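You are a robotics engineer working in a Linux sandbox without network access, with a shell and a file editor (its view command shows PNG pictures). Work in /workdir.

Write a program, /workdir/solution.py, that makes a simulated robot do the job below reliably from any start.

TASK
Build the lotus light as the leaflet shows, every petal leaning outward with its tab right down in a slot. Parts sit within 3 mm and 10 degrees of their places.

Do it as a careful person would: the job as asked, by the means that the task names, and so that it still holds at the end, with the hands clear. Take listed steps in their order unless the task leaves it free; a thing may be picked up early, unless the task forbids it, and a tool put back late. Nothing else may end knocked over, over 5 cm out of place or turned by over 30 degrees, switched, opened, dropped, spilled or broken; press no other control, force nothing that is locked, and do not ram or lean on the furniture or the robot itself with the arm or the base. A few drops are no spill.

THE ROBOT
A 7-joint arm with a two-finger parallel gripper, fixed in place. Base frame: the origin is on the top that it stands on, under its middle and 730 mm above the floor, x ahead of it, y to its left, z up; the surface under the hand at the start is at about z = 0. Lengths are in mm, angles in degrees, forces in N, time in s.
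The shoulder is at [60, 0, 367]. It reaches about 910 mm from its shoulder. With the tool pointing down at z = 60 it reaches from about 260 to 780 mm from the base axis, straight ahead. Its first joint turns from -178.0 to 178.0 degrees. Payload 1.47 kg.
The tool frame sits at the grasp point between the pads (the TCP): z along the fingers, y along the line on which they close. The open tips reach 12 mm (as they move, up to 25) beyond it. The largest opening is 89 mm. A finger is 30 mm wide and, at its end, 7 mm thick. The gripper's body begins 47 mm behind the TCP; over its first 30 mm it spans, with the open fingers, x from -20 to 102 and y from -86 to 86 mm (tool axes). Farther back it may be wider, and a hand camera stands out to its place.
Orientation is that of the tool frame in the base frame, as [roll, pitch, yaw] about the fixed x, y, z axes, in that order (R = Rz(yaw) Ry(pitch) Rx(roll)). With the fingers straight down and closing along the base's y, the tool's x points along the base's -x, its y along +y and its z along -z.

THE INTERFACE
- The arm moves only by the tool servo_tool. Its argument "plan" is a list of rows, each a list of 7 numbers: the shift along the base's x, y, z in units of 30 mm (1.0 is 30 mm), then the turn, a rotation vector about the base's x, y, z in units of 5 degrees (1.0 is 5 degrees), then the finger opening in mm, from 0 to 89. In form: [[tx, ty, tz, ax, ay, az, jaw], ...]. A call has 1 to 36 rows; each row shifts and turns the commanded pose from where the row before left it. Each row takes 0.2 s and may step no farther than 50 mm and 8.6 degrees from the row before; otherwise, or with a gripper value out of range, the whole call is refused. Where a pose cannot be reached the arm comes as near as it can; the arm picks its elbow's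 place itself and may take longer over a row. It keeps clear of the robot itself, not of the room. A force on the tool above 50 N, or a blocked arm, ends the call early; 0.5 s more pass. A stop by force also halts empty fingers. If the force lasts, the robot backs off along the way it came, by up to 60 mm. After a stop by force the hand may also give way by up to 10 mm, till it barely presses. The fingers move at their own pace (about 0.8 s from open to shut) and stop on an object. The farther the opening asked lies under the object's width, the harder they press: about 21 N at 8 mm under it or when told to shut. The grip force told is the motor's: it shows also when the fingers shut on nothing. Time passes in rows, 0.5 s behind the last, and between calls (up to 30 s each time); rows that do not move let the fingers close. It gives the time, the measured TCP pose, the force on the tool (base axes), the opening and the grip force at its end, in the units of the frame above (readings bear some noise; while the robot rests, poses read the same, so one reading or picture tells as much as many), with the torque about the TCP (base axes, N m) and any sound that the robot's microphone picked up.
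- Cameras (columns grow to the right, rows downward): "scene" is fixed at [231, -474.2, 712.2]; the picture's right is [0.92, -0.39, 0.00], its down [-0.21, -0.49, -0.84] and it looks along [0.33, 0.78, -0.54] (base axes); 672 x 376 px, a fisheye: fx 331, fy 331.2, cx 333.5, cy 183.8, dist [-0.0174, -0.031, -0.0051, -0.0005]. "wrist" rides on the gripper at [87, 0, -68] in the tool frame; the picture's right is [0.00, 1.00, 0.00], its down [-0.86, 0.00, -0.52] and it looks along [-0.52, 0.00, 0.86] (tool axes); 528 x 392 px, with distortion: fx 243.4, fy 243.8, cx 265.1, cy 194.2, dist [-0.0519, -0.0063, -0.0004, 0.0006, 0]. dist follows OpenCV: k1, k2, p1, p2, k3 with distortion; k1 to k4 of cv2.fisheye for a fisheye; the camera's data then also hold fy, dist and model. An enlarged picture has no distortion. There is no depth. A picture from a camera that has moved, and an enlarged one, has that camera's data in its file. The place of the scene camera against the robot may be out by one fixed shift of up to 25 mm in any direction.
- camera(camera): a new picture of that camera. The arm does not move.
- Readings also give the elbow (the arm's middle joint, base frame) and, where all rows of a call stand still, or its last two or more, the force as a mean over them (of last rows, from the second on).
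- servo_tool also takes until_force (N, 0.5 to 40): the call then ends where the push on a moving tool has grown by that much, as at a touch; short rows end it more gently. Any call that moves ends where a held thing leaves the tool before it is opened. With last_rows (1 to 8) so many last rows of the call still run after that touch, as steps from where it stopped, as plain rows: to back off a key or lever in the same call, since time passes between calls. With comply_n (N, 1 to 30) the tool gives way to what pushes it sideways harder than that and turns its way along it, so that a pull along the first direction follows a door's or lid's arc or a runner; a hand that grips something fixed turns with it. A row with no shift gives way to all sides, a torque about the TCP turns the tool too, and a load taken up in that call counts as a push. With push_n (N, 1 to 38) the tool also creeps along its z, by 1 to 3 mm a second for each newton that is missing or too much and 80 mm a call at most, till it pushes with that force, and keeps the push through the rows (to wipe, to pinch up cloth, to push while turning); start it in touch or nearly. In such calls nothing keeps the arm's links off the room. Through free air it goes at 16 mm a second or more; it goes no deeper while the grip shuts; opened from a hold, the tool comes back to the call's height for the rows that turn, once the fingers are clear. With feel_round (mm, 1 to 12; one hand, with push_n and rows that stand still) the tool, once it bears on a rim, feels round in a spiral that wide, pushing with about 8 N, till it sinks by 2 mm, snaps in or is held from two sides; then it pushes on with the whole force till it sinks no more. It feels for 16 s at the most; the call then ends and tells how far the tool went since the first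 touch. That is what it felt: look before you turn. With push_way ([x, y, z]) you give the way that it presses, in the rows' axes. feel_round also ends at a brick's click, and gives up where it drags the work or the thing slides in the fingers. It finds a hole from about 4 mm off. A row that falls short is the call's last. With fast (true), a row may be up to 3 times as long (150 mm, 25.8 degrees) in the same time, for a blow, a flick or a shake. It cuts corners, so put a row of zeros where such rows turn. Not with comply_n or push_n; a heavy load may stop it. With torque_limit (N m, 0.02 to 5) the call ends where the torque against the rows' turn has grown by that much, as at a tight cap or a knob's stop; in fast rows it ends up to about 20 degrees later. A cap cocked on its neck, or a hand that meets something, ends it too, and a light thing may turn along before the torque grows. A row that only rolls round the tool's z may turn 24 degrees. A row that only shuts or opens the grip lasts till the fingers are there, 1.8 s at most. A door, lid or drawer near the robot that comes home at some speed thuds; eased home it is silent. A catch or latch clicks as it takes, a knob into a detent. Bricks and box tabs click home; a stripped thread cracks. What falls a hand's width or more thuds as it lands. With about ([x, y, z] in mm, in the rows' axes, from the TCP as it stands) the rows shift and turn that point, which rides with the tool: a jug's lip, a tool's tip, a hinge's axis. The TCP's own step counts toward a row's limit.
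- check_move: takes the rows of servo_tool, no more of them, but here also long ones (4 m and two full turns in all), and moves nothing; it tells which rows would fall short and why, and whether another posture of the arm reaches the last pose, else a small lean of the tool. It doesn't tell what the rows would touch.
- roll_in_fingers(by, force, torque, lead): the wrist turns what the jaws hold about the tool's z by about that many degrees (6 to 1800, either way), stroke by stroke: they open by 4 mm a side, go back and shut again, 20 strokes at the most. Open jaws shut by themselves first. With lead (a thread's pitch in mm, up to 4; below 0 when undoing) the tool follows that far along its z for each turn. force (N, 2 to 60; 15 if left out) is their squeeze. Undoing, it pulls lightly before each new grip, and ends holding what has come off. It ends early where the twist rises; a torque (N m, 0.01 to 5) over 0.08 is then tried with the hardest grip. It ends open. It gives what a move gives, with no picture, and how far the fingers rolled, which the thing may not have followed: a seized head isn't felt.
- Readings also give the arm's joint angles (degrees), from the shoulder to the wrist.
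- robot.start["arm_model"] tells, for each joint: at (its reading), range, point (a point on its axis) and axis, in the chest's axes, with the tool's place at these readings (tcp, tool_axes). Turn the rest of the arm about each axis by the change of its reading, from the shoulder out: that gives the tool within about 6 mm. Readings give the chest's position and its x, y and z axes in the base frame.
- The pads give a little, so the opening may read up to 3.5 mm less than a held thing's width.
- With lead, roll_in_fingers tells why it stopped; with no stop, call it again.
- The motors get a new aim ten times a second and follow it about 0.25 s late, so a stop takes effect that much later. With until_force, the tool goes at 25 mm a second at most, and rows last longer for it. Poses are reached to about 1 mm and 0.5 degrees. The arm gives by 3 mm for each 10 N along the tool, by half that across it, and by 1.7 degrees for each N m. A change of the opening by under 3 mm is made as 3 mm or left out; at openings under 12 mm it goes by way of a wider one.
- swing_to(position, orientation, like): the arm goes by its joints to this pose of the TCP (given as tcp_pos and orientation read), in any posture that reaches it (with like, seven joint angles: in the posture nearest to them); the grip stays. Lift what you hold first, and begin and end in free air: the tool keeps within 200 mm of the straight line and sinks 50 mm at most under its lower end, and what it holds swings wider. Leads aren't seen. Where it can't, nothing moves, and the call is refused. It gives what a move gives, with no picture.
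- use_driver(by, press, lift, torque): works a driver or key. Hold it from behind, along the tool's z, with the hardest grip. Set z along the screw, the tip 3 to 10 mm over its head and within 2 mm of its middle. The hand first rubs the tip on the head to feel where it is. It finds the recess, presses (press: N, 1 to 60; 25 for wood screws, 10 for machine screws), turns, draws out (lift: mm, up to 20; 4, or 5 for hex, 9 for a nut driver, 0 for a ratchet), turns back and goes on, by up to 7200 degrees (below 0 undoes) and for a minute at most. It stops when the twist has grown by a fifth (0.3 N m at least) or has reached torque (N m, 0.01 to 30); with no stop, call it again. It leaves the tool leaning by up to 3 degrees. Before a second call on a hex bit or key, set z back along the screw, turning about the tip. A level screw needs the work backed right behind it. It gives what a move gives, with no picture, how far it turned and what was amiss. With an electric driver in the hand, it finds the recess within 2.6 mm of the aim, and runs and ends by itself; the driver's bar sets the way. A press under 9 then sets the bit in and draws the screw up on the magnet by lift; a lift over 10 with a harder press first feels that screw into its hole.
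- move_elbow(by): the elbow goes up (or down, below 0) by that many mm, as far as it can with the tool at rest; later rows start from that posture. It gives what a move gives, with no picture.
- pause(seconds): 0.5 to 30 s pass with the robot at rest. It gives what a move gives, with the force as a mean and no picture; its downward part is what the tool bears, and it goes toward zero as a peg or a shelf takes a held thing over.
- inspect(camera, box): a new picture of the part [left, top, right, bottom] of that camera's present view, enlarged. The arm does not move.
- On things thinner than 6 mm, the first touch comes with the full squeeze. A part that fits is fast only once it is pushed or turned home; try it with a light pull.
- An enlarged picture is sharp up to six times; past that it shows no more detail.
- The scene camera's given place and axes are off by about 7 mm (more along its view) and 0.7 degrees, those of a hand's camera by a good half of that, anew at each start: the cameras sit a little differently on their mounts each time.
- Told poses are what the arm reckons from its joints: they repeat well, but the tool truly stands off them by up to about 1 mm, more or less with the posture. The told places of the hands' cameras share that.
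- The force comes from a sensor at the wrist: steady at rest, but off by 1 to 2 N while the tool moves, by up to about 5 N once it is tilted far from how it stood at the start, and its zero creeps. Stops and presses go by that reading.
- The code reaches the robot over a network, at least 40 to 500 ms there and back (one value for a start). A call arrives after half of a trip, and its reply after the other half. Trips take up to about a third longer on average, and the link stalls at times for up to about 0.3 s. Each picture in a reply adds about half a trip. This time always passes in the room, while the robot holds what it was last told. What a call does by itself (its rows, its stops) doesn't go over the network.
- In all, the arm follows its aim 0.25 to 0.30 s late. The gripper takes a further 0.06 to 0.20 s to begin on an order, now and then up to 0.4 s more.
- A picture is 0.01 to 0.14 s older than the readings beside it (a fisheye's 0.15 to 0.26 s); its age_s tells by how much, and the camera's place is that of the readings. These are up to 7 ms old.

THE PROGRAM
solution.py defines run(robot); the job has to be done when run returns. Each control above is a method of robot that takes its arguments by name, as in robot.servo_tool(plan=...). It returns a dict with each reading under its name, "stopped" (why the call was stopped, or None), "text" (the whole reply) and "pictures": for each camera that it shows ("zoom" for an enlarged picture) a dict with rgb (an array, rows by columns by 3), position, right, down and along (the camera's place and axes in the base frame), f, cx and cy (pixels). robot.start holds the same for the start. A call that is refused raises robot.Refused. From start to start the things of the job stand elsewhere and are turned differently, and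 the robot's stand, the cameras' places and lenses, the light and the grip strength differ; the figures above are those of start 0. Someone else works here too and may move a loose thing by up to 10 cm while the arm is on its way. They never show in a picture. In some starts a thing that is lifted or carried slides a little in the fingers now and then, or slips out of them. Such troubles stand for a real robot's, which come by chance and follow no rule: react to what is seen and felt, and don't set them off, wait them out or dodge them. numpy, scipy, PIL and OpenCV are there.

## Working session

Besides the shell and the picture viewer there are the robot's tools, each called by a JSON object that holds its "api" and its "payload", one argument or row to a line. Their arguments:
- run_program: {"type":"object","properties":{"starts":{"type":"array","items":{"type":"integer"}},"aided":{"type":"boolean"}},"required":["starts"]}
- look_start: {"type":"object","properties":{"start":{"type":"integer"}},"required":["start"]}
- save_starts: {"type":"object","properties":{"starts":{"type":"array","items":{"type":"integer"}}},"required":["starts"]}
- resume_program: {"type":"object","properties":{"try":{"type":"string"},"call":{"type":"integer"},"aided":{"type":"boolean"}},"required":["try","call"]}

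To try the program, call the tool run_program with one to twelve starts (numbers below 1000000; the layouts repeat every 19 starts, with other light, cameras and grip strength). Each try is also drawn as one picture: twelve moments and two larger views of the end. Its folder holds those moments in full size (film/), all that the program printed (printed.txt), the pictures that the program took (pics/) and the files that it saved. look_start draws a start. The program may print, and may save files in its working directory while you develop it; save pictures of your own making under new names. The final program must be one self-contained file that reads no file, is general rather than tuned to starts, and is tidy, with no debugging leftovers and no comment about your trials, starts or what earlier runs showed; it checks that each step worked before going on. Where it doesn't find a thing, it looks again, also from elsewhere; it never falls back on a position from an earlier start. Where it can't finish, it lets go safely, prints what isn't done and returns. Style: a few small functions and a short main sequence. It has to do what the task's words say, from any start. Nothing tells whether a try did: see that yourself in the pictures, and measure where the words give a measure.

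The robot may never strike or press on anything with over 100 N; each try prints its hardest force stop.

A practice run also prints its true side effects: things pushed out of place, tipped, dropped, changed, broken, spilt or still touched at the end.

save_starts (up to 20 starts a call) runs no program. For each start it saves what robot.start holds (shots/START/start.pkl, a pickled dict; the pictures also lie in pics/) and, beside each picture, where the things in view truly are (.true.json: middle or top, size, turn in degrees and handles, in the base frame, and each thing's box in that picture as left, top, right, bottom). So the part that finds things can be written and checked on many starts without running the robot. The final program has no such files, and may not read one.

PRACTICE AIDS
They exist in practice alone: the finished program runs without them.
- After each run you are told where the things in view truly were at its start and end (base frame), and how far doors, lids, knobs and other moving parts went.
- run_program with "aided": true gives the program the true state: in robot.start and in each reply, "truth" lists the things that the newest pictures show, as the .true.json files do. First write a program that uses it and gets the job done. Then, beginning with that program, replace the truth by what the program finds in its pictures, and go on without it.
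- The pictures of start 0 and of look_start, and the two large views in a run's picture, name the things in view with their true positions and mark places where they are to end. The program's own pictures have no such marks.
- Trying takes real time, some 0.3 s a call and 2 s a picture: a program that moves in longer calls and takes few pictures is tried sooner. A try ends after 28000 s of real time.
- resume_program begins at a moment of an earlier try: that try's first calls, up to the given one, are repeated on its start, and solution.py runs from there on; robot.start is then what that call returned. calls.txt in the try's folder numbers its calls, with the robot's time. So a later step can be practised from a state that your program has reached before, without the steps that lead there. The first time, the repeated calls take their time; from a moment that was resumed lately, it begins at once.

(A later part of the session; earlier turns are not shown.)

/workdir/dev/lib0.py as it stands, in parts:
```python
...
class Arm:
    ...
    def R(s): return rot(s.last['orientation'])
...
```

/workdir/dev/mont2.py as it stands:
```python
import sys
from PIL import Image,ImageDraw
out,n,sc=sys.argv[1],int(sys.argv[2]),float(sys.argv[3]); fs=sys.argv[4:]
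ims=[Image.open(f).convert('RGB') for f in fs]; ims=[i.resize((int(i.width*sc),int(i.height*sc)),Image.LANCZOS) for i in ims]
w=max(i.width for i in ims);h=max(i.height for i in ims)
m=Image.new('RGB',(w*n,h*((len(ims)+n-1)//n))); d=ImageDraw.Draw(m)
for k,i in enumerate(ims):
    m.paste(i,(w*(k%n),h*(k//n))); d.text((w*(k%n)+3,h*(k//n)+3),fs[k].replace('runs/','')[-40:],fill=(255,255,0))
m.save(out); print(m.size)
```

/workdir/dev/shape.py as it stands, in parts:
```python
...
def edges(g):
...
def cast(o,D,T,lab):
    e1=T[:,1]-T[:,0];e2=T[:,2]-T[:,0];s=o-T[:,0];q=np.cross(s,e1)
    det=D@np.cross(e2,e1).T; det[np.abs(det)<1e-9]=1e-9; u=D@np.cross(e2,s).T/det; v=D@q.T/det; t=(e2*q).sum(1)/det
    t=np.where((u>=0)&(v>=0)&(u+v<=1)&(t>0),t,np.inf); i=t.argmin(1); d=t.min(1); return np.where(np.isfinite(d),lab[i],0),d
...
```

```bash
cd /workdir; ls runs/005_start4 runs/006_start12 | head -70 | tr '\n' ' '; python dev/mont2.py /tmp/m1.png 4 .75 runs/005_start1/o*.png runs/005_start4/o*.png runs/006_start12/o*.png runs/006_start16/o*.png runs/006_start18/o*.png runs/006_start5/o*.png; sed -n '/^def run/,$p' runs/006_start12/solution.py | cut -c1-260
```

```text
runs/005_start4: calls.txt film film.png l0_0_p52.pkl l0_0_p52.png l0_1_p52.pkl l0_1_p52.png l0_2_p52.pkl l0_2_p52.png l1_0_p52.pkl l1_0_p52.png l1_1_p52.pkl l1_1_p52.png l1_2_p52.pkl l1_2_p52.png l2_0_w74.pkl l2_0_w74.png l2_1_w74.pkl l2_1_w74.png l2_2_w74.pkl l2_2_w74.png l3_0_w73.pkl l3_0_w73.png l3_1_w73.pkl l3_1_w73.png l3_2_w73.pkl l3_2_w73.png o0.pkl o0.png o1.pkl o1.png o2.pkl o2.png o3.pkl o3.png pics printed.txt solution.py  runs/006_start12: calls.txt film film.png l0_0_p33.pkl l0_0_p33.png l0_1_p33.pkl l0_1_p33.png l0_2_p33.pkl l0_2_p33.png l1_0_p52.pkl l1_0_p52.png l1_1_p52.pkl l1_1_p52.png l1_2_p52.pkl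 l1_2_p52.png l2_0_w73.pkl l2_0_w73.png l2_1_w73.pkl l2_1_w73.png l2_2_w73.pkl l2_2_w73.png o0.pkl o0.png o1.pkl o1.png o2.pkl o2.png pics printed.txt (1584, 1470)
def run(robot):
    a=Arm(robot); k=Kin(robot.start)
    key=min(LY,key=lambda c:np.linalg.norm(np.array(c)*5-a.p[:2]))
    a.go([*a.p[:2],330])
    for i,(nm,c,yaw,tilt) in enumerate(LY[key]):
        c=np.array(c); az=np.degrees(np.arctan2(c[1],c[0]-60)); r=np.hypot(c[0]-60,c[1]); n=0
        opts=[(0,0),(75,0),(-75,0),(180,0),(130,0),(-130,0)] if r<640 else [(0,-15),(35,-15),(-35,-15)]
        for dy,pit in opts:
            R=Rz(az+dy)@Ry(pit)@DOWN; p=c-R@(CAL*290+CAM)
            if np.hypot(p[0]-60,p[1])<210: continue
            a.go([*a.p[:2],max(a.p[2],300)])
            if not swing(a,k,[p[0],p[1],300],R): continue
            a.go(p,R)
            if n==0: a.snap(f'o{i}')
            a.snap(f'l{i}_{n}_{nm}{tilt}',zbox(265,194,4)); n+=1
            if n==3: break
```

View /tmp/m1.png

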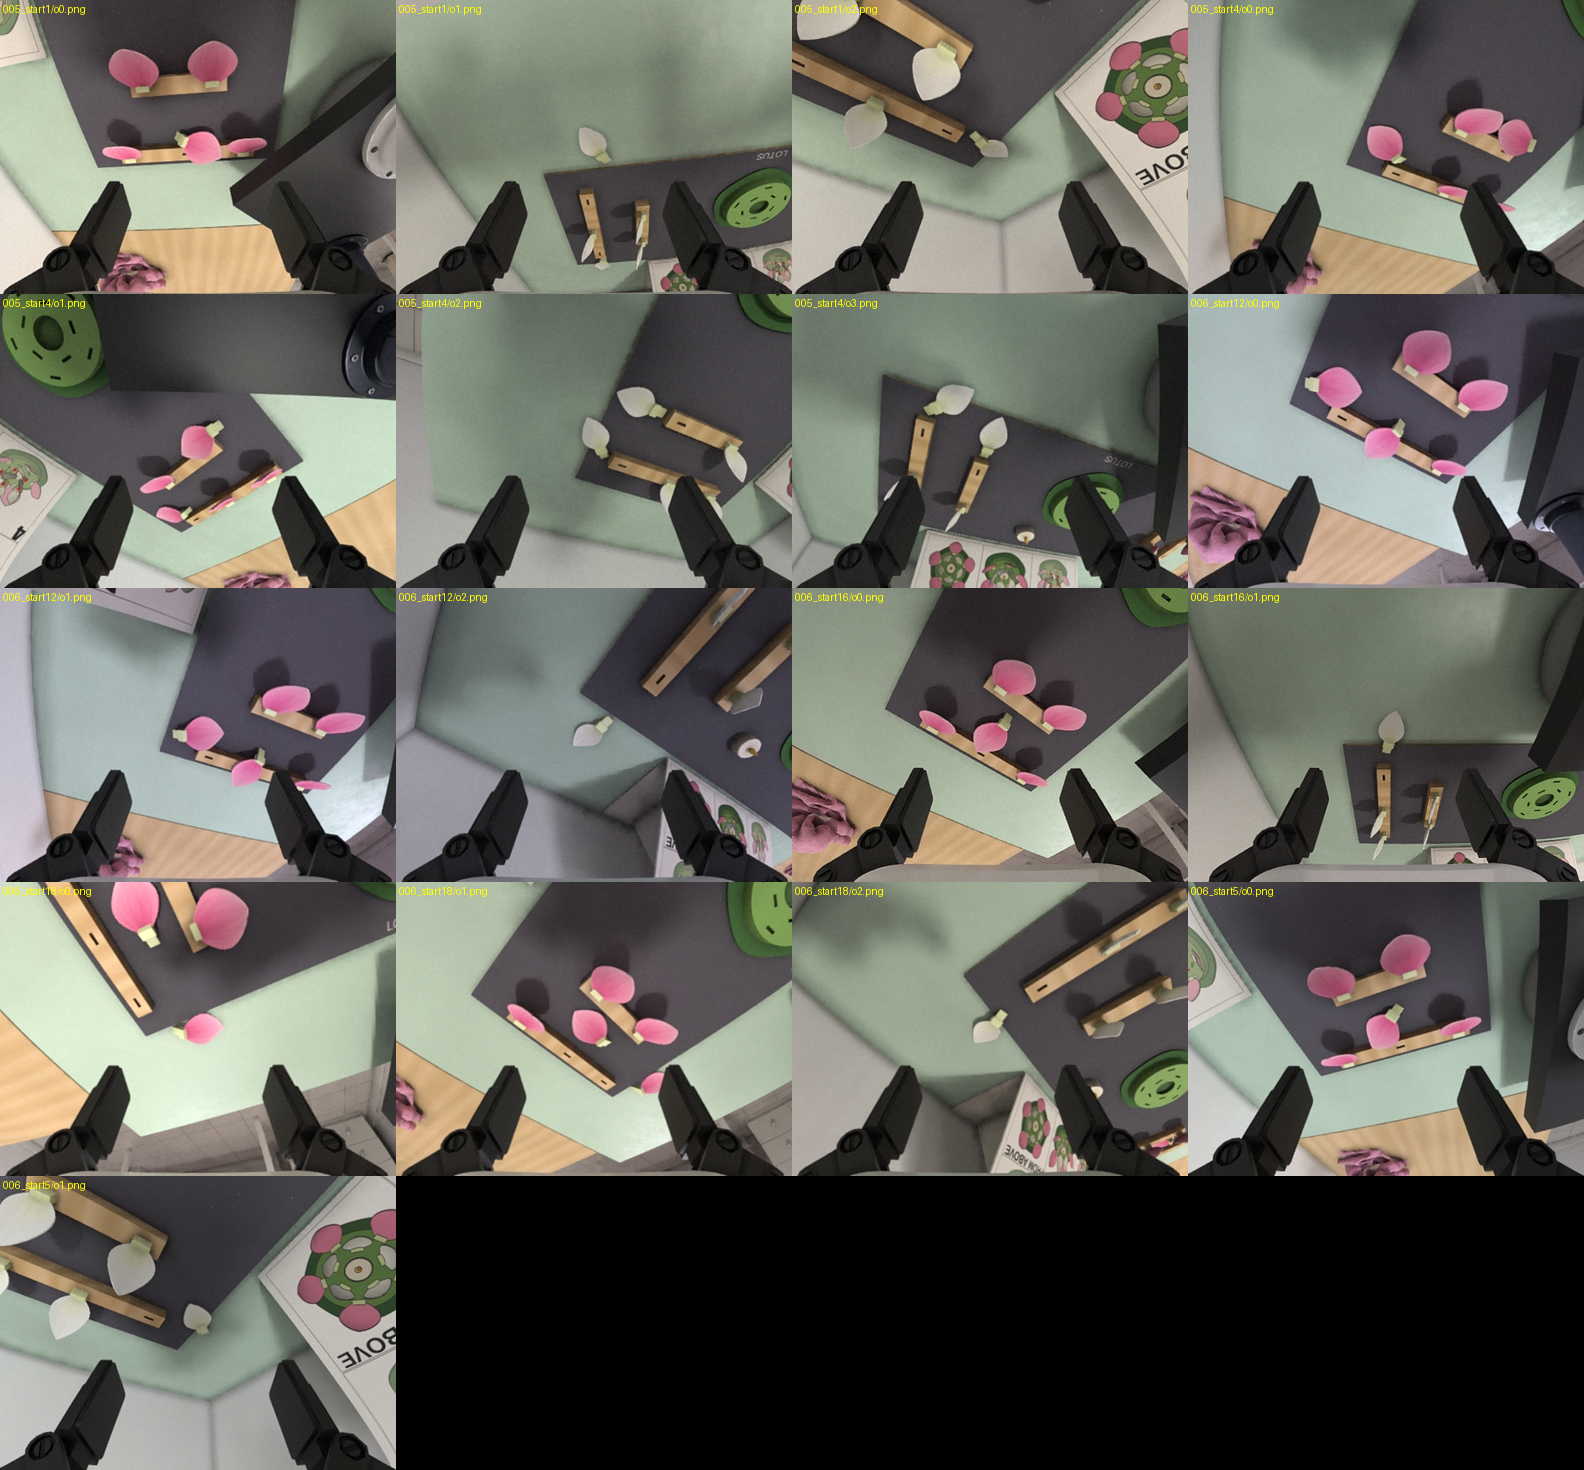

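```bash
cd /workdir; cat > dev/chroma.py <<'EOF'
import sys,glob,pickle,numpy as np,cv2
fs=sorted(glob.glob('runs/00[56]*/l*_1_w*.pkl'))[:12]+sorted(glob.glob('runs/00[56]*/l*_1_p*.pkl'))[::5]
tiles=[]
for f in fs:
    p=pickle.load(open(f,'rb')); im=cv2.GaussianBlur(p['rgb'].astype(np.float32),(0,0),1.5)+1; L=np.log(im)
    u=L[...,0]-L[...,1]; v=L[...,2]-L[...,1]
    H=np.histogram2d(v.ravel(),u.ravel(),bins=196,range=[[-.6,.4],[-.4,.6]])[0]; H=np.uint8(np.clip(np.log1p(H)*45,0,255))[::-1]; H=cv2.cvtColor(H,cv2.COLOR_GRAY2BGR)
    H[int(.4*196),:,2]=160; H[:,int(.4*196),2]=160
    t=np.hstack([cv2.resize(p['rgb'][...,::-1],(264,196),interpolation=cv2.INTER_AREA),H]); cv2.putText(t,f[9:24],(2,12),0,.45,(0,255,255)); tiles.append(t)
while len(tiles)%3: tiles.append(tiles[0]*0)
cv2.imwrite('/tmp/m1.png',np.vstack([np.hstack(tiles[i:i+3]) for i in range(0,len(tiles),3)]))
p=pickle.load(open(fs[0],'rb')); print({k:v for k,v in p.items() if k not in('rgb','truth')})
EOF
python dev/chroma.py
```

```text
{'position': array([ 603.2, -240.2,  252.3]), 'right': array([ 0.9223, -0.3862, -0.003 ]), 'down': array([-0.3299, -0.7917,  0.5143]), 'along': array([-0.201 , -0.4734, -0.8576]), 'f': 967.8, 'cx': 264.3, 'cy': 196.9, 'age_s': 0.027, 'tcp': array([ 569.1, -319.7,  184.4]), 'R': array([[ 0.38590369,  0.92253717, -0.0018732 ],
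       [ 0.92253247, -0.38589245,  0.0045673 ],
       [ 0.00349065, -0.00349063, -0.99998782]]), 'width': 88.8, 'joints': [-40.6, 34.7, 10.3, 93.5, -7.1, 52.8, -95.1]}
```

View /tmp/m1.png

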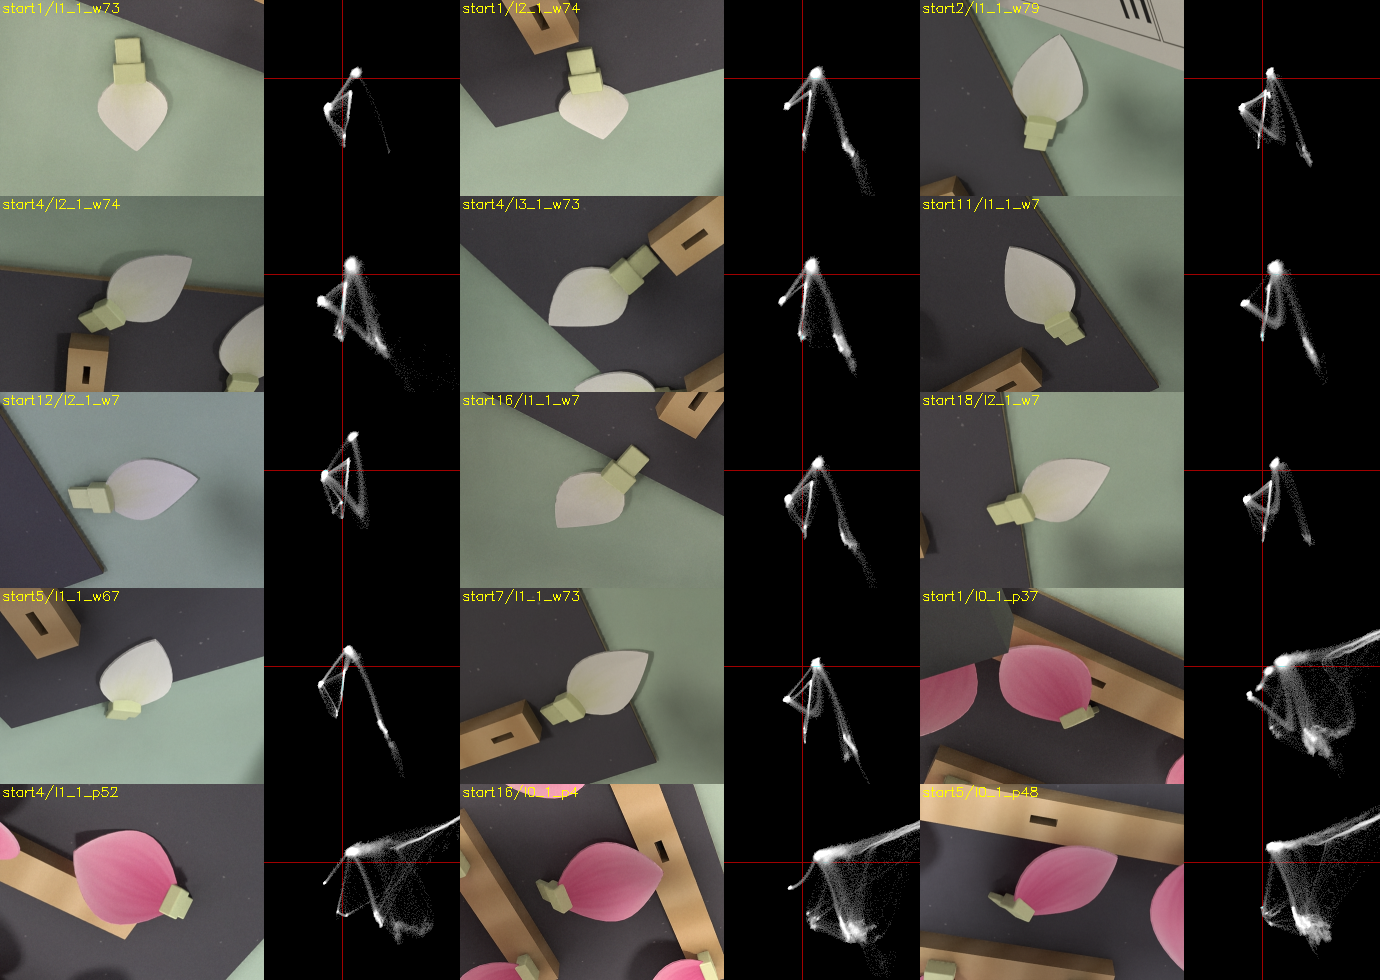

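```bash
mkdir -p /workdir/src; cd /workdir; cat > src/a_geom.py <<'EOF'
"""Builds the lotus light: the tea light, then five pink and five white petals.

Poses are 4x4 matrices in the base frame (mm, degrees). Everything is found with the wrist
camera by matching models of the kit's parts to its pictures.
"""
from functools import cached_property
from itertools import product

import cv2
import numpy as np
from scipy.optimize import least_squares
from scipy.spatial.transform import Rotation

RANDOM = np.random.default_rng(0)
inv, norm = np.linalg.inv, np.linalg.norm


# ---------------------------------------------------------------- geometry

def pose(position=(0, 0, 0), rotation=np.eye(3)):
    position, rotation = np.asarray(position, float), np.asarray(rotation, float)
    T = np.tile(np.eye(4), np.broadcast_shapes(position.shape[:-1], rotation.shape[:-2]) + (1, 1))
    T[..., :3, :3], T[..., :3, 3] = rotation, position
    return T


def shift(x=0, y=0, z=0):
    return pose((x, y, z))


def turn(axis, angle):
    return pose(rotation=Rotation.from_euler(axis, angle, degrees=True).as_matrix())


def twist(steps):
    """Poses from rows of three shifts and a rotation vector."""
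    steps = np.asarray(steps, float)
    rotation = Rotation.from_rotvec(steps[..., 3:6].reshape(-1, 3), degrees=True).as_matrix()
    return pose(steps[..., :3], rotation.reshape(steps.shape[:-1] + (3, 3)))


def rotation_vector(R):
    return Rotation.from_matrix(R[..., :3, :3]).as_rotvec(degrees=True)


def placed(T, points):
    return np.asarray(points, float) @ np.swapaxes(T[..., :3, :3], -1, -2) + T[..., None, :3, 3]


def grid(*axes):
    return np.stack(np.meshgrid(*axes, indexing='ij'), -1).reshape(-1, len(axes)).astype(float)


def ring(radius, z, count=24):
    angle = np.arange(count) * 2 * np.pi / count
    return np.c_[radius * np.cos(angle), radius * np.sin(angle), np.full(count, float(z))]


def unit(v):
    return v / (norm(v, axis=-1, keepdims=True) + 1e-9)


def ramp(x, low, high):
    return np.clip((x - low) / (high - low), 0, 1)

EOF
cat > src/b_model.py <<'EOF'

# ---------------------------------------------------------------- models of the parts

class Shape:
    """A part: coloured probe points for a coarse search, and its outline for a fine fit.

    A probe is (colour, points, weight); a negative weight means that the colour is not there.
    A body is (colour, rings), a closed surface through a stack of rings of points.
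    """

    def __init__(self, probes, bodies=(), centre=(0, 0, 0)):
        self.probes, self.centre = probes, np.array(centre, float)
        self.colours = [colour for colour, _ in bodies]
        self.bodies = [np.concatenate([0 * r[:1] + r[0].mean(0), r, 0 * r[:1] + r[-1].mean(0)])
                       for _, r in bodies]

    @cached_property
    def triangles(self):
        corners, owner = [], []
        for index, a in enumerate(self.bodies):
            b = np.roll(a, -1, 1)
            for trio in ((a[:-1], b[:-1], b[1:]), (a[:-1], b[1:], a[1:])):
                corners.append(np.stack(trio, 2).reshape(-1, 3, 3))
                owner.append(np.full(len(corners[-1]), index))
        return np.concatenate(corners), np.concatenate(owner)

    def first_hit(self, eye, targets):
        """For rays from the eye: how far (1 at the target) they first meet a body, and which."""
        corners, owner = self.triangles
        u, v, s = corners[:, 1] - corners[:, 0], corners[:, 2] - corners[:, 0], eye - corners[:, 0]
        rays, q = targets - eye, np.cross(s, u)
        det = rays @ np.cross(v, u).T + 1e-12
        a, b, t = rays @ np.cross(v, s).T / det, rays @ q.T / det, (v * q).sum(1) / det
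        t = np.where((a >= 0) & (b >= 0) & (a + b <= 1) & (t > 0), t, np.inf)
        return t.min(1), owner[t.argmin(1)]

    def outline(self, eye):
        """Visible silhouette: points, their outward directions, and the colour inside."""
        found = []
        for index, a in enumerate(self.bodies):
            b = np.roll(a, -1, 1)
            normal = unit(np.cross(b[1:] - a[:-1], a[1:] - b[:-1]))
            front = (normal * (eye - (a[:-1] + a[1:] + b[:-1] + b[1:]) / 4)).sum(-1) > 0
            lengthwise = (a[:-1], a[1:], normal + np.roll(normal, 1, 1), front != np.roll(front, 1, 1))
            crosswise = (a[1:-1], b[1:-1], normal[1:] + normal[:-1], front[1:] != front[:-1])
            for start, end, out, edge in (lengthwise, crosswise):
                start, step, out = start[edge], (end - start)[edge], out[edge]
                side = unit(np.cross(step, start - eye))
                side *= np.sign((side * out).sum(1))[:, None]
                count = np.round(norm(step, axis=1) / 1.6).astype(int)
                i = np.repeat(np.arange(len(count)), count)
                along = (np.arange(len(i)) - (np.cumsum(count) - count)[i] + 0.5) / count[i]
                found.append((start[i] + along[:, None] * step[i], side[i], np.full(len(i), index)))
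        points, sides, body = (np.concatenate(column) for column in zip(*found))
        depth, behind = self.first_hit(eye, points + 0.15 * sides)
        colours = np.array(self.colours)
        seen = np.isinf(depth) | ((depth > 1.005) & (colours[behind] != colours[body]))
        return points[seen], sides[seen], colours[body[seen]]


def block(x, y, bottom, top, bevel):
    """Rings of a box with bevelled edges."""
    def section(a, b, z):
        quarter = np.array([[a, b - bevel, z], [a - bevel, b, z]])
        half = np.r_[quarter, quarter[::-1] * [-1, 1, 1]]
        return np.r_[half, half * [-1, -1, 1]]
    a, b = x / 2, y / 2
    return np.array([section(a - bevel, b - bevel, bottom), section(a, b, bottom + bevel),
                     section(a, b, top - bevel), section(a - bevel, b - bevel, top)])


class Petal(Shape):
    """Origin under the collar, x the way it leans, z up. It is held by its edges at `centre`."""
    STATIONS = np.array([0, .06, .12, .2, .28, .36, .44, .52, .6, .68, .76, .84, .92, 1])
    TAB = 14.0

    def __init__(self, colour, root, lean, length, cup, half_widths, rim):
        half, rim = np.array(half_widths), np.array(rim)
        blade = shift(root[0], 0, root[1]) @ turn('y', lean)
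        across = np.linspace(-1, 1, 7)
        depth = cup * (half[:, None] / 20) ** 2 * (1 - across ** 2) - rim[:, None]
        sheet = np.stack(np.broadcast_arrays(depth, half[:, None] * across, length * self.STATIONS[:, None]), -1)
        rings = np.concatenate([sheet + [0.65, 0, 0], sheet[:, ::-1] - [0.65, 0, 0]], 1)
        edge = np.concatenate([sheet[2:, 0], sheet[2:, -1]])
        beyond = edge + 3.5 * unit(edge - sheet[6, [0, -1]].mean(0))
        inside = (sheet[2:-1] * [1, 0.85, 1])[:, [0, 1, 3, 5, 6]].reshape(-1, 3)
        probes = [(colour, placed(blade, inside), 1), (colour, placed(blade, beyond), -0.7),
                  ('collar', grid([-2, 2], [-6, 0, 6], [3, 8]), 0.3)]
        bodies = [(colour, placed(blade, rings)), ('collar', block(7.9, 17.9, 0, 11.2, 0.4)),
                  ('collar', block(3.9, 14.0, -self.TAB, 0.5, 0.3))]
        super().__init__(probes, bodies, placed(blade, sheet[half.argmax(), [0, -1]]).mean(0))
        self.colour, self.width = colour, 2 * half.max()


PINK = Petal('pink', (1.3, 9.6), 47.5, 62.7, 2.6,
             [10.08, 14.34, 18.13, 22.19, 25.24, 27.32, 28.21, 27.94, 26.35, 23.56, 19.65, 14.74, 8.81, .3],
             [-.32, -.92, -1.43, -1.79, -2.01, -2.22, -2.52, -2.94, -3.40, -3.81, -3.98, -3.64, -2.57, -1.09])
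WHITE = Petal('white', (1.6, 10.0), 21.0, 54.5, 4.74,
              [8.91, 12.75, 15.89, 19.02, 20.57, 21.15, 20.71, 19.27, 17.33, 14.84, 11.96, 8.67, 4.93, .3],
              [.38, .37, .52, .72, .83, .70, .30, -.24, -.77, -1.22, -1.48, -1.49, -1.12, -.45])

EOF
cat > src/c_vision.py <<'EOF'

# ---------------------------------------------------------------- pictures and model matching

class Eye:
    """What is learnt about the wrist camera: its mount and its colour cast."""

    def __init__(self, picture, tcp):
        self.mount = pose(camera_axes(picture).T @ (picture['position'] - np.array(tcp)))
        self.grey = np.zeros(2)


def camera_axes(picture):
    return Rotation.from_matrix(np.c_[picture['right'], picture['down'], picture['along']]).as_matrix()


class View:
    """One undistorted picture with its camera."""

    def __init__(self, picture, tcp, eye):
        self.rgb, self.eye = picture['rgb'].astype(np.float32), eye
        self.told = pose(tcp, camera_axes(picture))
        self.f, self.middle = picture['f'], np.array([picture['cx'], picture['cy']])
        self.size = np.array(self.rgb.shape[1::-1])

    @property
    def pose(self):
        return self.told @ self.eye.mount

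    def project(self, points):
        local = placed(inv(self.pose), points)
        return local[..., :2] * self.f / np.maximum(local[..., 2:], 1) + self.middle

    @cached_property
    def chroma(self):
        level = np.log(cv2.GaussianBlur(self.rgb, (0, 0), 1.0) + 3)
        return level[..., [0, 2]] - level[..., 1:2]

    @cached_property
    def contrast(self):
        mix = np.float32([[0.3, 0.5, 0.2], [1.5, -1.5, 0], [0, -1.5, 1.5]])
        return cv2.GaussianBlur(self.rgb, (0, 0), 0.8) @ mix.T

    @cached_property
    def colours(self):
        """How well each pixel fits each material, 0 to 1, from its hue against the board's."""
        red, blue = np.moveaxis(self.chroma - self.eye.grey.astype(np.float32), -1, 0)
        lit = ramp(self.contrast[..., 0], 25, 40)
        pale = lit * ramp(np.abs(red + 0.005 - 0.15 * blue), 0.065, 0.035)
        return dict(pink=lit * ramp(red, 0.08, 0.18) * ramp(blue, -0.2, -0.1),
                    white=pale * ramp(blue, -0.04, -0.08) * ramp(blue, -0.34, -0.27),
                    collar=pale * ramp(blue, -0.22, -0.30) * ramp(blue, -0.6, -0.5),
                    green=lit * ramp(red, -0.15, -0.25) * ramp(blue, -0.35, -0.45),
                    board=ramp(np.hypot(red, blue), 0.1, 0.06))


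def sample(image, pixels, outside=0.0):
    flat = pixels.reshape(-1, pixels.shape[-2], 2).astype(np.float32)
    values = cv2.remap(image, flat, None, cv2.INTER_LINEAR, borderValue=(outside,) * 4)
    return values.reshape(pixels.shape[:-1] + image.shape[2:])


def match(shape, poses, views):
    """How well the probes fit at each pose: 1 at best, 0 where nothing is seen."""
    score = 0
    for view, (colour, points, weight) in product(views, shape.probes):
        seen = sample(view.colours[colour], view.project(placed(poses, points)), 0.5)
        score = score + weight * (2 * seen.mean(-1) - 1)
    return score / len(views) / sum(abs(weight) for _, _, weight in shape.probes)


def search(shape, seeds, views, spread, keep=1, rounds=9, tries=60):
    """Climbs from each seed pose by ever smaller random steps; gives the best poses."""
    best, spread = np.array(seeds) @ pose(shape.centre), np.array(spread, float)
    for _ in range(rounds):
        steps = RANDOM.normal(size=(len(best), tries, 6)) * spread
        steps[:, 0] = 0
        poses = best[:, None] @ twist(steps)
        score = match(shape, poses @ pose(-shape.centre), views)
        order = np.argsort(-score.max(1))[:max(keep, int(0.75 * len(best)))]
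        best, spread = poses[order, score.argmax(1)[order]], 0.75 * spread
    return best[:keep] @ pose(-shape.centre)


def find_edges(view, pixels, normals, colours, reach):
    """Offset along each normal of the clearest edge within reach, and how clear it is."""
    steps = np.arange(-reach - 1, reach + 1.01, 0.5)
    line = pixels[:, None] + normals[:, None] * steps[:, None]
    slope = norm(np.gradient(sample(view.contrast, line), 0.5, axis=1), axis=2)
    inside = np.zeros_like(slope)
    for colour in set(colours):
        chosen = colours == colour
        inside[chosen] = sample(view.colours[colour], line[chosen] - 3 * normals[chosen, None])
    peak = (slope >= np.roll(slope, 1, 1)) & (slope >= np.roll(slope, -1, 1)) & (np.abs(steps) <= reach)
    merit = peak * np.sqrt(slope) * (0.4 + inside) * np.exp(-0.7 * (steps / reach) ** 2)
    at = (np.arange(len(line)), merit.argmax(1))
    near = np.maximum(slope - 0.6 * slope[at][:, None], 0) * (np.abs(steps - steps[at[1], None]) < 2)
    clear = ramp(slope[at], 1.5, 5) * peak[at] * (0.5 + 0.5 * inside[at])
    return (near * steps).sum(1) / (near.sum(1) + 1e-9), clear


def refine(shape, start, views, doubt, reaches=(4, 3, 2, 1.2, 0.8, 0.6), squeeze=1.0):
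    """Fits the outline to edges. doubt: how far each shift, turn and the squeeze may be off.

    Gives the pose and the share of the outline that lies on an edge.
    """
    def posed(x):
        scale = np.eye(4) + np.diag([0, 1, 0, 0]) * (squeeze - 1 + x[..., 6, None, None])
        return start @ pose(shape.centre) @ twist(x) @ scale @ pose(-shape.centre)

    x, doubt, quality = np.zeros(7), np.r_[doubt, 0][:7] + 1e-4, 0
    for reach in reaches:
        slopes, errors, weights = [], [], []
        for view in views:
            T, eye = posed(x), view.pose[:3, 3]
            points, sides, colours = shape.outline(placed(inv(T), eye)[0])
            scale = view.f / norm(placed(T, shape.centre) - eye)
            pixels, span = view.project(placed(T, points)), max(2, np.ceil(reach * scale))
            shown = ((pixels > span + 2) & (pixels < view.size - span - 3)).all(1)
            if not shown.any():
                continue
            points, pixels = points[shown], pixels[shown]
            normals = unit(view.project(placed(T, points + 0.01 * sides[shown])) - pixels)
            offset, clear = find_edges(view, pixels, normals, colours[shown], span)
            moved = view.project(placed(posed(x + 1e-3 * np.eye(7)), points)) - pixels
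            noise = max(0.6, span / 4)
            slopes.append((moved * normals).sum(-1).T / 1e-3 / noise)
            errors.append(offset / noise)
            weights.append(clear)
        if not slopes:
            return start, 0
        J, error, weight = (np.concatenate(column) for column in (slopes, errors, weights))
        step = np.zeros(7)
        for _ in range(6):
            w = 0.25 * weight / (1 + (error - J @ step) ** 2)
            step = np.linalg.solve((J.T * w) @ J + np.diag(doubt ** -2), (J.T * w) @ error - x / doubt ** 2)
        x, quality = x + step, np.mean(weight / (1 + (error - J @ step) ** 2 / 2))
    return start @ pose(shape.centre) @ twist(x) @ pose(-shape.centre), quality

EOF
cat > dev/build.sh <<'EOF'
#!/bin/sh
cd /workdir; cat src/[a-y]_*.py > dev/lotus.py
EOF
chmod +x dev/build.sh; dev/build.sh
cat > dev/vis.py <<'EOF'
import sys,glob,pickle,time; sys.path.insert(0,'/workdir/dev')
from lotus import *
np.set_printoptions(precision=2,suppress=True,linewidth=180)
def load(fs,eye=None):
    ps=[pickle.load(open(f,'rb')) for f in fs]; eye=eye or Eye(ps[0],ps[0]['tcp']); return [View(p,p['tcp'],eye) for p in ps],ps
def draw(v,items,img=None,sq=1):
    im=np.uint8(v.rgb[...,::-1]).copy() if img is None else img
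    for shape,T in items:
        T=T@np.diag([1,sq,1,1]); P,S,C=shape.outline(placed(inv(T),v.pose[:3,3])[0])
        for u in v.project(placed(T,P)):
            if np.abs(u).max()<3000: cv2.circle(im,tuple(int(k) for k in u*16),12,(0,255,255),-1,cv2.LINE_AA,shift=4)
    return im
def sheet(tiles,n,out='/tmp/m1.png',k=1):
    h=max(t.shape[0] for t in tiles); w=max(t.shape[1] for t in tiles); tiles=[np.pad(t,((0,h-t.shape[0]),(0,w-t.shape[1]),(0,0))) for t in tiles]
    while len(tiles)%n: tiles.append(tiles[0]*0)
    m=np.vstack([np.hstack(tiles[i:i+n]) for i in range(0,len(tiles),n)]); cv2.imwrite(out,cv2.resize(m,None,fx=k,fy=k,interpolation=cv2.INTER_AREA))
def grey(views):
    c=np.concatenate([v.chroma[(v.contrast[...,0]>35)&(v.contrast[...,0]<85)] for v in views]); H,a,b=np.histogram2d(c[:,0],c[:,1],bins=40,range=[[-.02,.18],[-.05,.3]]); i,j=np.unravel_index(H.argmax(),H.shape); return np.array([a[i]+.0025,b[j]+.004])
def cmap(v):
    c=v.colours; return np.uint8(np.clip(c['pink'][...,None]*[200,0,255]+c['white'][...,None]*[255,255,255]+c['collar'][...,None]*[0,220,255]+c['green'][...,None]*[0,160,0]+c['board'][...,None]*[90,30,30],0,255))
def ang(T): return Rotation.from_matrix(T[:3,:3]).as_euler('ZYX',degrees=True)
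EOF
cat > dev/t1.py <<'EOF'
from vis import *
tiles=[]
for pat in ('runs/007_start9/w*.pkl','runs/007_start9/p*.pkl','runs/007_start9/t*.pkl','runs/007_start9/b*.pkl','runs/010_start9/h*.pkl','runs/008_start9/w*.pkl'):
    vs,ps=load(sorted(glob.glob(pat)))
    if not tiles: g=grey(vs); print(g)
    vs[0].eye.grey=g
    for v in vs[::2][:4]: tiles+=[np.uint8(v.rgb[...,::-1]),cmap(v)]
sheet(tiles,8,k=.4)
EOF
cd /workdir; python dev/t1.py
```

```text
[0.06 0.03]
```

View /tmp/m1.png

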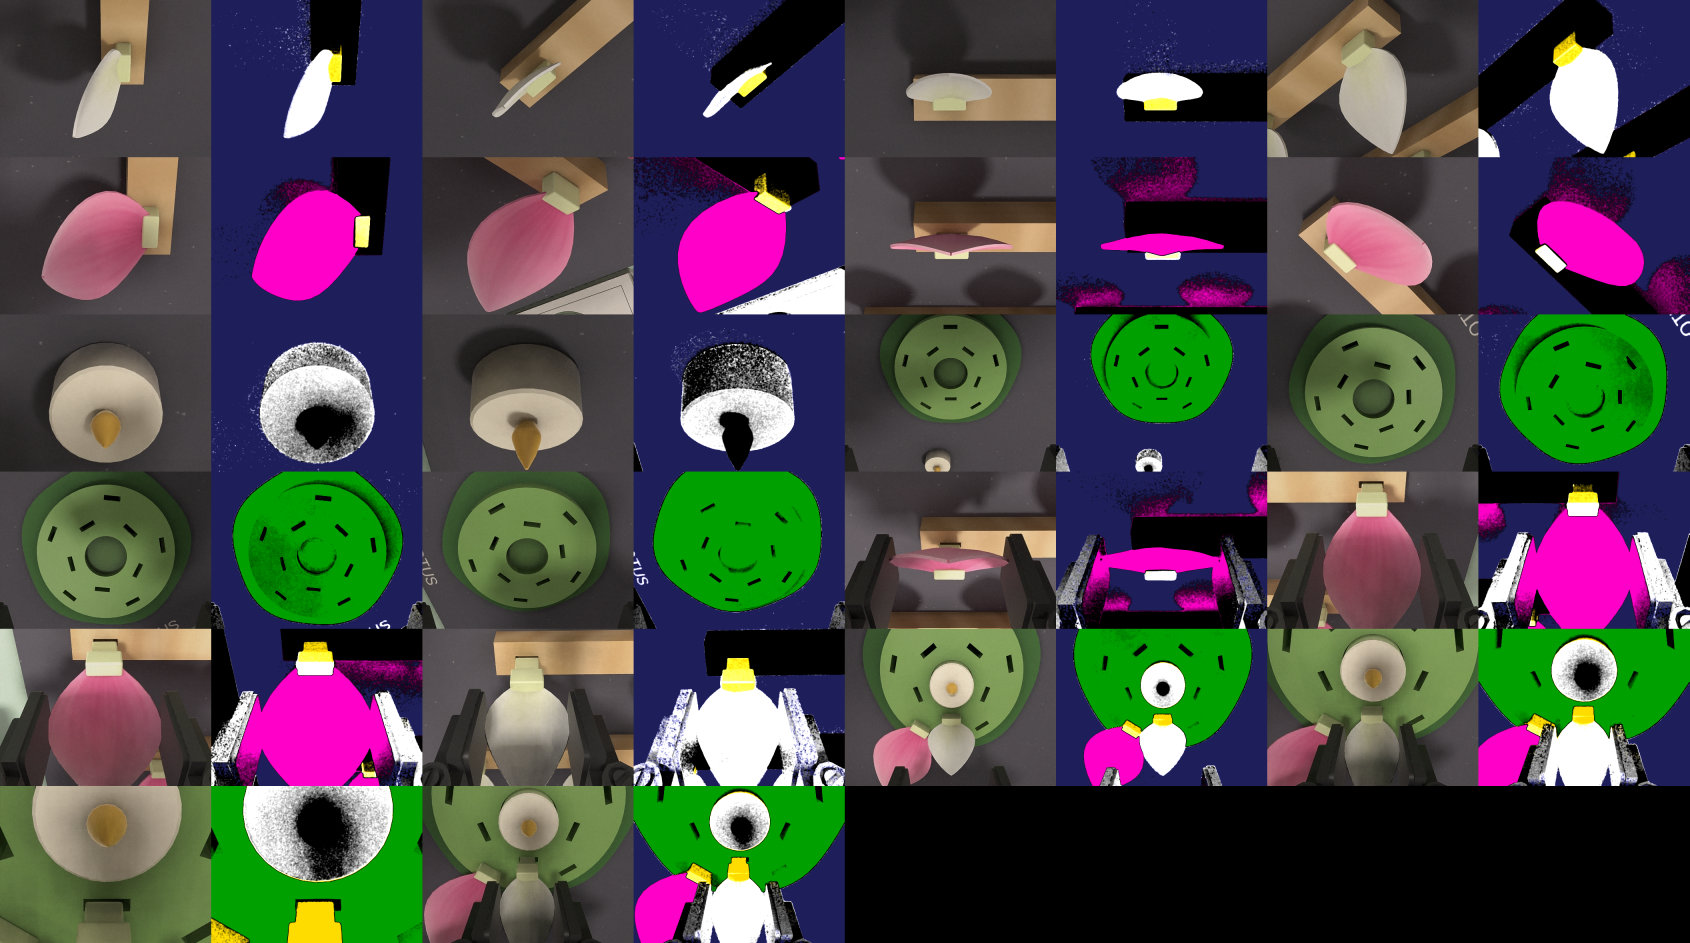

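```bash
cd /workdir; python - <<'EOF'
import json,glob,pickle,numpy as np
np.set_printoptions(precision=1,suppress=True,linewidth=170)
for s in range(19):
    th={}
    for f in glob.glob(f'shots/{s}/pics/*.true.json')+glob.glob(f'shots/{s}/*.true.json'):
        d=json.load(open(f)); 
        for t in (d if isinstance(d,list) else d.get('things',d)): th[t['name'] if 'name' in t else t['what']]=t
    if s==0: print(json.dumps(th)[:1500])
    st=pickle.load(open(f'shots/{s}/start.pkl','rb'))
    o=[s,st['tcp_pos'],st['orientation'][2],st['chest position'],np.round(st['chest axes'][0],3)]
    b=th.get('lotus project board'); l=th.get('lotus leaflet')
    for t in (b,l):
        if t: o.append({k:v for k,v in t.items() if k in('middle','size','turn','turned','turn_deg')})
    print(*o)
print(st['arm_model'])
EOF
```

```text
{"electric tea light": {"name": "electric tea light", "centre": [407.0, -196.0, 25.0], "size": [38.0, 38.0, 37.0], "yaw": -118.0, "tilt": 0, "foot_top_z": [6.0, 43.0], "box": [344, 366, 361, 383]}, "pink lotus petal": {"name": "pink lotus petal", "centre": [359.0, 187.0, 40.0], "size": [52.0, 56.0, 66.0], "yaw": -90.0, "tilt": 2, "foot_top_z": [6.0, 75.0], "box": [269, 257, 289, 264]}, "white lotus petal": {"name": "white lotus petal", "centre": [359.0, -290.0, 45.0], "size": [26.0, 42.0, 75.0], "yaw": -90.0, "tilt": 2, "foot_top_z": [7.0, 83.0], "box": [341, 407, 362, 415]}, "lotus leaflet": {"name": "lotus leaflet", "centre": [589.0, -50.0, 133.0], "size": [420.0, 193.0, 265.0], "yaw": -90.0, "tilt": 0, "foot_top_z": [0.0, 265.0], "box": [326, 189, 495, 387]}, "lotus project board": {"name": "lotus project board", "centre": [324.0, -50.0, 11.0], "size": [800.0, 320.0, 22.0], "yaw": -90.0, "tilt": 0, "foot_top_z": [0.0, 22.0], "box": [208, 225, 472, 499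]}, "lotus base": {"name": "lotus base", "centre": [289.0, -50.0, 16.0], "size": [165.0, 165.0, 20.0], "yaw": -90.0, "tilt": 0, "foot_top_z": [6.0, 26.0], "box": [243, 313, 317, 375]}}
0 [450.9, -105.6, 289.2] -179.9 [-0.0, 0.1, 367.0] [1. 0. 0.] {'size': [800.0, 320.0, 22.0]} {'size': [420.0, 193.0, 265.0]}
1 [369.8, -212.9, 286.7] -180.0 [0.0, -0.1, 367.0] [1. 0. 0.] {'size': [800.0, 320.0, 22.0]}
2 [458.2, 66.3, 265.1] 179.9 [-0.1, 0.1, 367.0] [1. 0. 0.] {'size': [800.0, 320.0, 22.0]} {'size': [420.0, 193.0, 265.0]}
3 [462.9, -12.2, 308.6] -179.8 [0.3, 0.0, 366.9] [1. 0. 0.] {'size': [800.0, 320.0, 22.0]} {'size': [420.0, 193.0, 265.0]}
4 [459.7, -60.4, 322.1] -179.9 [0.3, -0.2, 367.0] [1. 0. 0.]
5 [445.1, -127.7, 351.7] -179.8 [0.1, 0.1, 367.0] [1. 0. 0.] {'size': [800.0, 320.0, 22.0]} {'size': [420.0, 193.0, 265.0]}
6 [390.5, 178.9, 298.8] 180.0 [-0.0, 0.2, 367.2] [1. 0. 0.] {'size': [800.0, 320.0, 22.0]} {'size': [420.0, 193.0, 265.0]}
7 [223.2, -325.7, 245.6] 180.0 [-0.2, 0.1, 367.0] [1. 0. 0.] {'size': [800.0, 320.0, 22.0]}
8 [484.4, 205.5, 282.2] -180.0 [-0.0, -0.0, 367.1] [1. 0. 0.] {'size': [800.0, 320.0, 22.0]} {'size': [420.0, 193.0, 265.0]}
9 [290.7, -257.4, 291.7] 180.0 [-0.1, 0.1, 367.0] [1. 0. 0.] {'size': [800.0, 320.0, 22.0]} {'size': [420.0, 193.0, 265.0]}
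10 [187.6, -407.5, 256.2] -179.9 [0.1, -0.2, 367.1] [1. 0. 0.] {'size': [800.0, 320.0, 22.0]}
11 [200.3, -352.8, 333.6] 180.0 [0.1, 0.1, 367.0] [1. 0. 0.] {'size': [800.0, 320.0, 22.0]}
12 [273.4, 400.3, 299.9] 180.0 [0.0, -0.1, 366.9] [1. 0. 0.] {'size': [800.0, 320.0, 22.0]} {'size': [420.0, 193.0, 265.0]}
13 [474.9, -236.6, 303.1] 180.0 [-0.0, 0.0, 367.1] [1. 0. 0.] {'size': [800.0, 320.0, 22.0]} {'size': [420.0, 193.0, 265.0]}
14 [488.4, -215.7, 253.9] 180.0 [0.1, 0.1, 366.9] [1. 0. 0.] {'size': [800.0, 320.0, 22.0]} {'size': [420.0, 193.0, 265.0]}
15 [220.1, -408.4, 307.7] -180.0 [-0.2, 0.0, 367.0] [1. 0. 0.] {'size': [800.0, 320.0, 22.0]}
16 [431.8, -302.2, 277.3] 180.0 [-0.1, 0.0, 367.1] [1. 0. 0.] {'size': [800.0, 320.0, 22.0]} {'size': [420.0, 193.0, 265.0]}
17 [267.5, -413.4, 280.8] -179.8 [0.2, 0.0, 367.1] [1. 0. 0.] {'size': [800.0, 320.0, 22.0]}
18 [482.8, -227.6, 266.5] -180.0 [-0.0, -0.0, 366.9] [1. 0. 0.]
{'at': [-29.75, 5.91, 1.47, 120.33, -0.18, 53.74, 151.8], 'range': [[-175.0, 175.0], [-116.0, 118.0], [-175.0, 175.0], [-3.0, 181.0], [-175.0, 175.0], [-95.0, 178.0], [-175.0, 175.0]], 'point': [[60.0, 0.0, 0.0], [60.0, 0.0, 0.0], [86.2, -15.0, 291.5], [132.2, -39.7, 286.1], [415.9, -192.0, 146.1], [415.9, -192.0, 146.1], [483.0, -227.9, 49.1]], 'axis': [[0.0, 0.0, 1.0], [0.4963, 0.8682, 0.0], [0.0894, -0.0511, 0.9947], [0.4739, 0.8806, 0.0026], [0.711, -0.3809, -0.5912], [0.4723, 0.8814, 0.0002], [0.0005, -0.0001, -1.0]], 'slides': [False, False, False, False, False, False, False], 'tcp': [483.0, -227.9, -100.6], 'tool_axes': [[-1.0, -0.0003, -0.0005], [-0.0003, 1.0, -0.0001], [0.0005, -0.0001, -1.0]]}
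```

```bash
cd /workdir; ls runs/005_start4/film; python dev/mont2.py /tmp/m1.png 3 .8 runs/005_start1/film/*00*.png runs/005_start4/film/*00*.png runs/006_start5/film/*00*.png runs/006_start12/film/*00*.png runs/006_start10/film/*00*.png runs/006_start16/film/*00*.png
```

```text
00_0s.png
01_8s.png
02_24s.png
03_32s.png
04_38s.png
05_46s.png
06_63s.png
07_71s.png
08_77s.png
09_83s.png
10_97s.png
11_99s.png
(1536, 640)
```

View /tmp/m1.png

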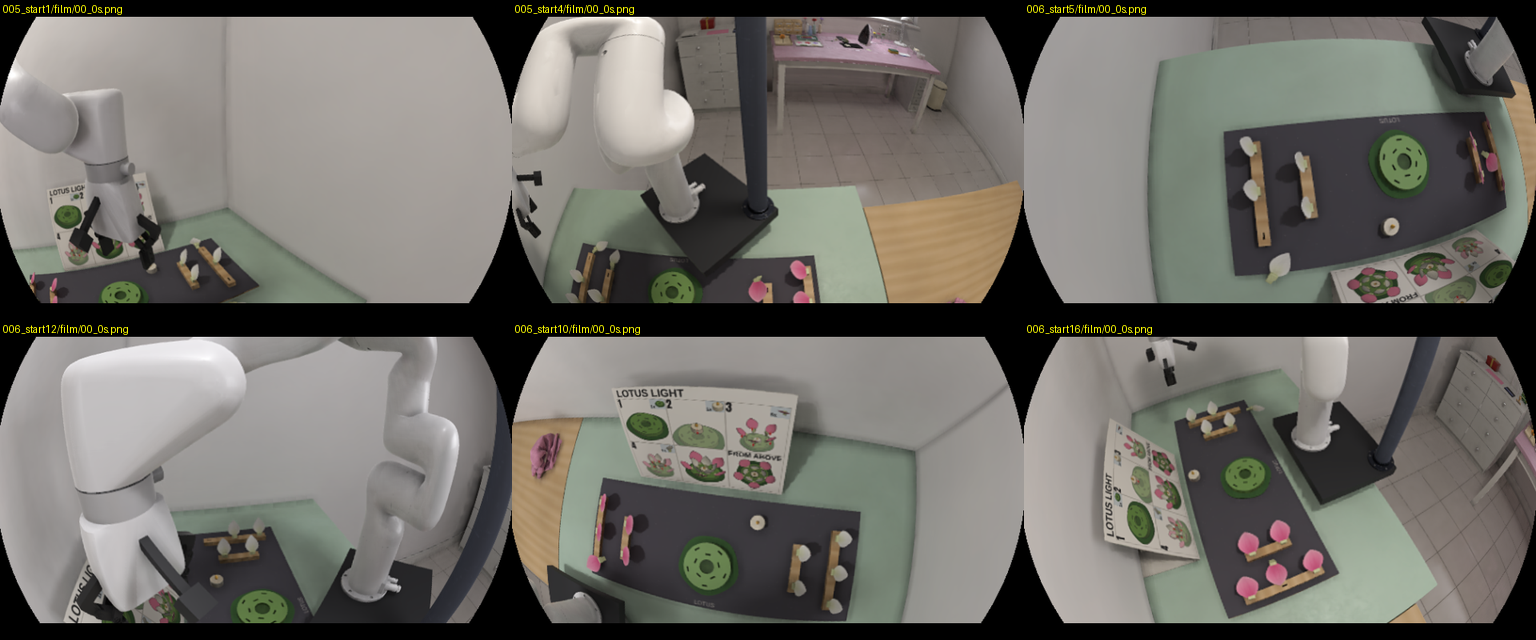

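```bash
cd /workdir; python - <<'EOF'
import json,glob,pickle,numpy as np
np.set_printoptions(precision=1,suppress=True,linewidth=170)
for s in range(19):
    th={}
    for f in glob.glob(f'shots/{s}/pics/*.true.json')+glob.glob(f'shots/{s}/*.true.json'):
        d=json.load(open(f)); 
        for t in (d if isinstance(d,list) else d.get('things',d)): th[t['name']]=t
    b=th.get('lotus project board'); o=[s]
    if b:
        a=np.radians(b['yaw']+90); R=np.array([[np.cos(a),np.sin(a)],[-np.sin(a),np.cos(a)]]); o+=[b['centre'],b['yaw']+90]
        for n in('lotus leaflet','lotus base','electric tea light'):
            if n in th: o+=[n[6:10],R@(np.array(th[n]['centre'][:2])-b['centre'][:2]),th[n]['yaw']-b['yaw']]
    print(*o)
EOF
```

```text
0 [324.0, -50.0, 11.0] 0.0 leaf [265.   0.] 0.0 base [-35.   0.] 0.0 ic t [  83. -146.] -28.0
1 [477.0, -18.0, 11.0] 45.0 base [-35.4  -0. ] 0.0 ic t [  69.3 -130.1] 0.0
2 [324.0, -50.0, 11.0] 0.0 leaf [271.  -9.] 1.0 base [-35.   0.] 0.0 ic t [  69. -155.] -49.0
3 [477.0, -18.0, 11.0] 45.0 leaf [269.4  -0.7] -1.0 base [-35.4  -0. ] 0.0 ic t [  67.2 -174.7] 87.0
4
5 [324.0, -350.0, 11.0] 0.0 leaf [270.   6.] 0.0 base [-35.   0.] 0.0 ic t [102. -63.] 102.0
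6 [324.0, -50.0, 11.0] 0.0 leaf [272.  -3.] -1.0 base [-35.   0.] 0.0 ic t [126. -66.] -8.0
7 [324.0, 0.0, 11.0] 0.0 base [-35.   0.] 0.0 ic t [  84. -151.] 162.0
8 [324.0, 150.0, 11.0] 0.0 leaf [271.   6.] 0.0 base [-35.   0.] 0.0 ic t [131. -67.] 182.0
9 [324.0, -100.0, 11.0] 0.0 leaf [265.   0.] 0.0 base [-35.   0.] 0.0 ic t [116. -20.] -74.0
10 [324.0, -350.0, 11.0] 0.0 base [-35.   0.] 0.0 ic t [ 100. -118.] 188.0
11 [324.0, -150.0, 11.0] 0.0 base [-35.   0.] 0.0 ic t [123. -37.] 259.0
12 [300.0, 158.0, 11.0] 45.0 leaf [265.2   0.7] 0.0 base [-34.6   0.7] 0.0 ic t [  70.  -129.4] 0.0
13 [324.0, -150.0, 11.0] 0.0 leaf [273.  13.] -2.0 base [-35.   0.] 0.0 ic t [101. -80.] 25.0
14 [324.0, -150.0, 11.0] 0.0 leaf [274.  28.] 2.0 base [-35.   0.] 0.0 ic t [ 94. -43.] 248.0
15 [324.0, -100.0, 11.0] 0.0 base [-35.   0.] 0.0 ic t [ 91. -45.] 229.0
16 [324.0, 0.0, 11.0] 0.0 leaf [277.   5.] 1.0 base [-35.   0.] 0.0 ic t [126. -67.] 83.0
17 [324.0, -100.0, 11.0] 0.0 base [-35.   0.] 0.0 ic t [ 82. -57.] -1.0
18
```

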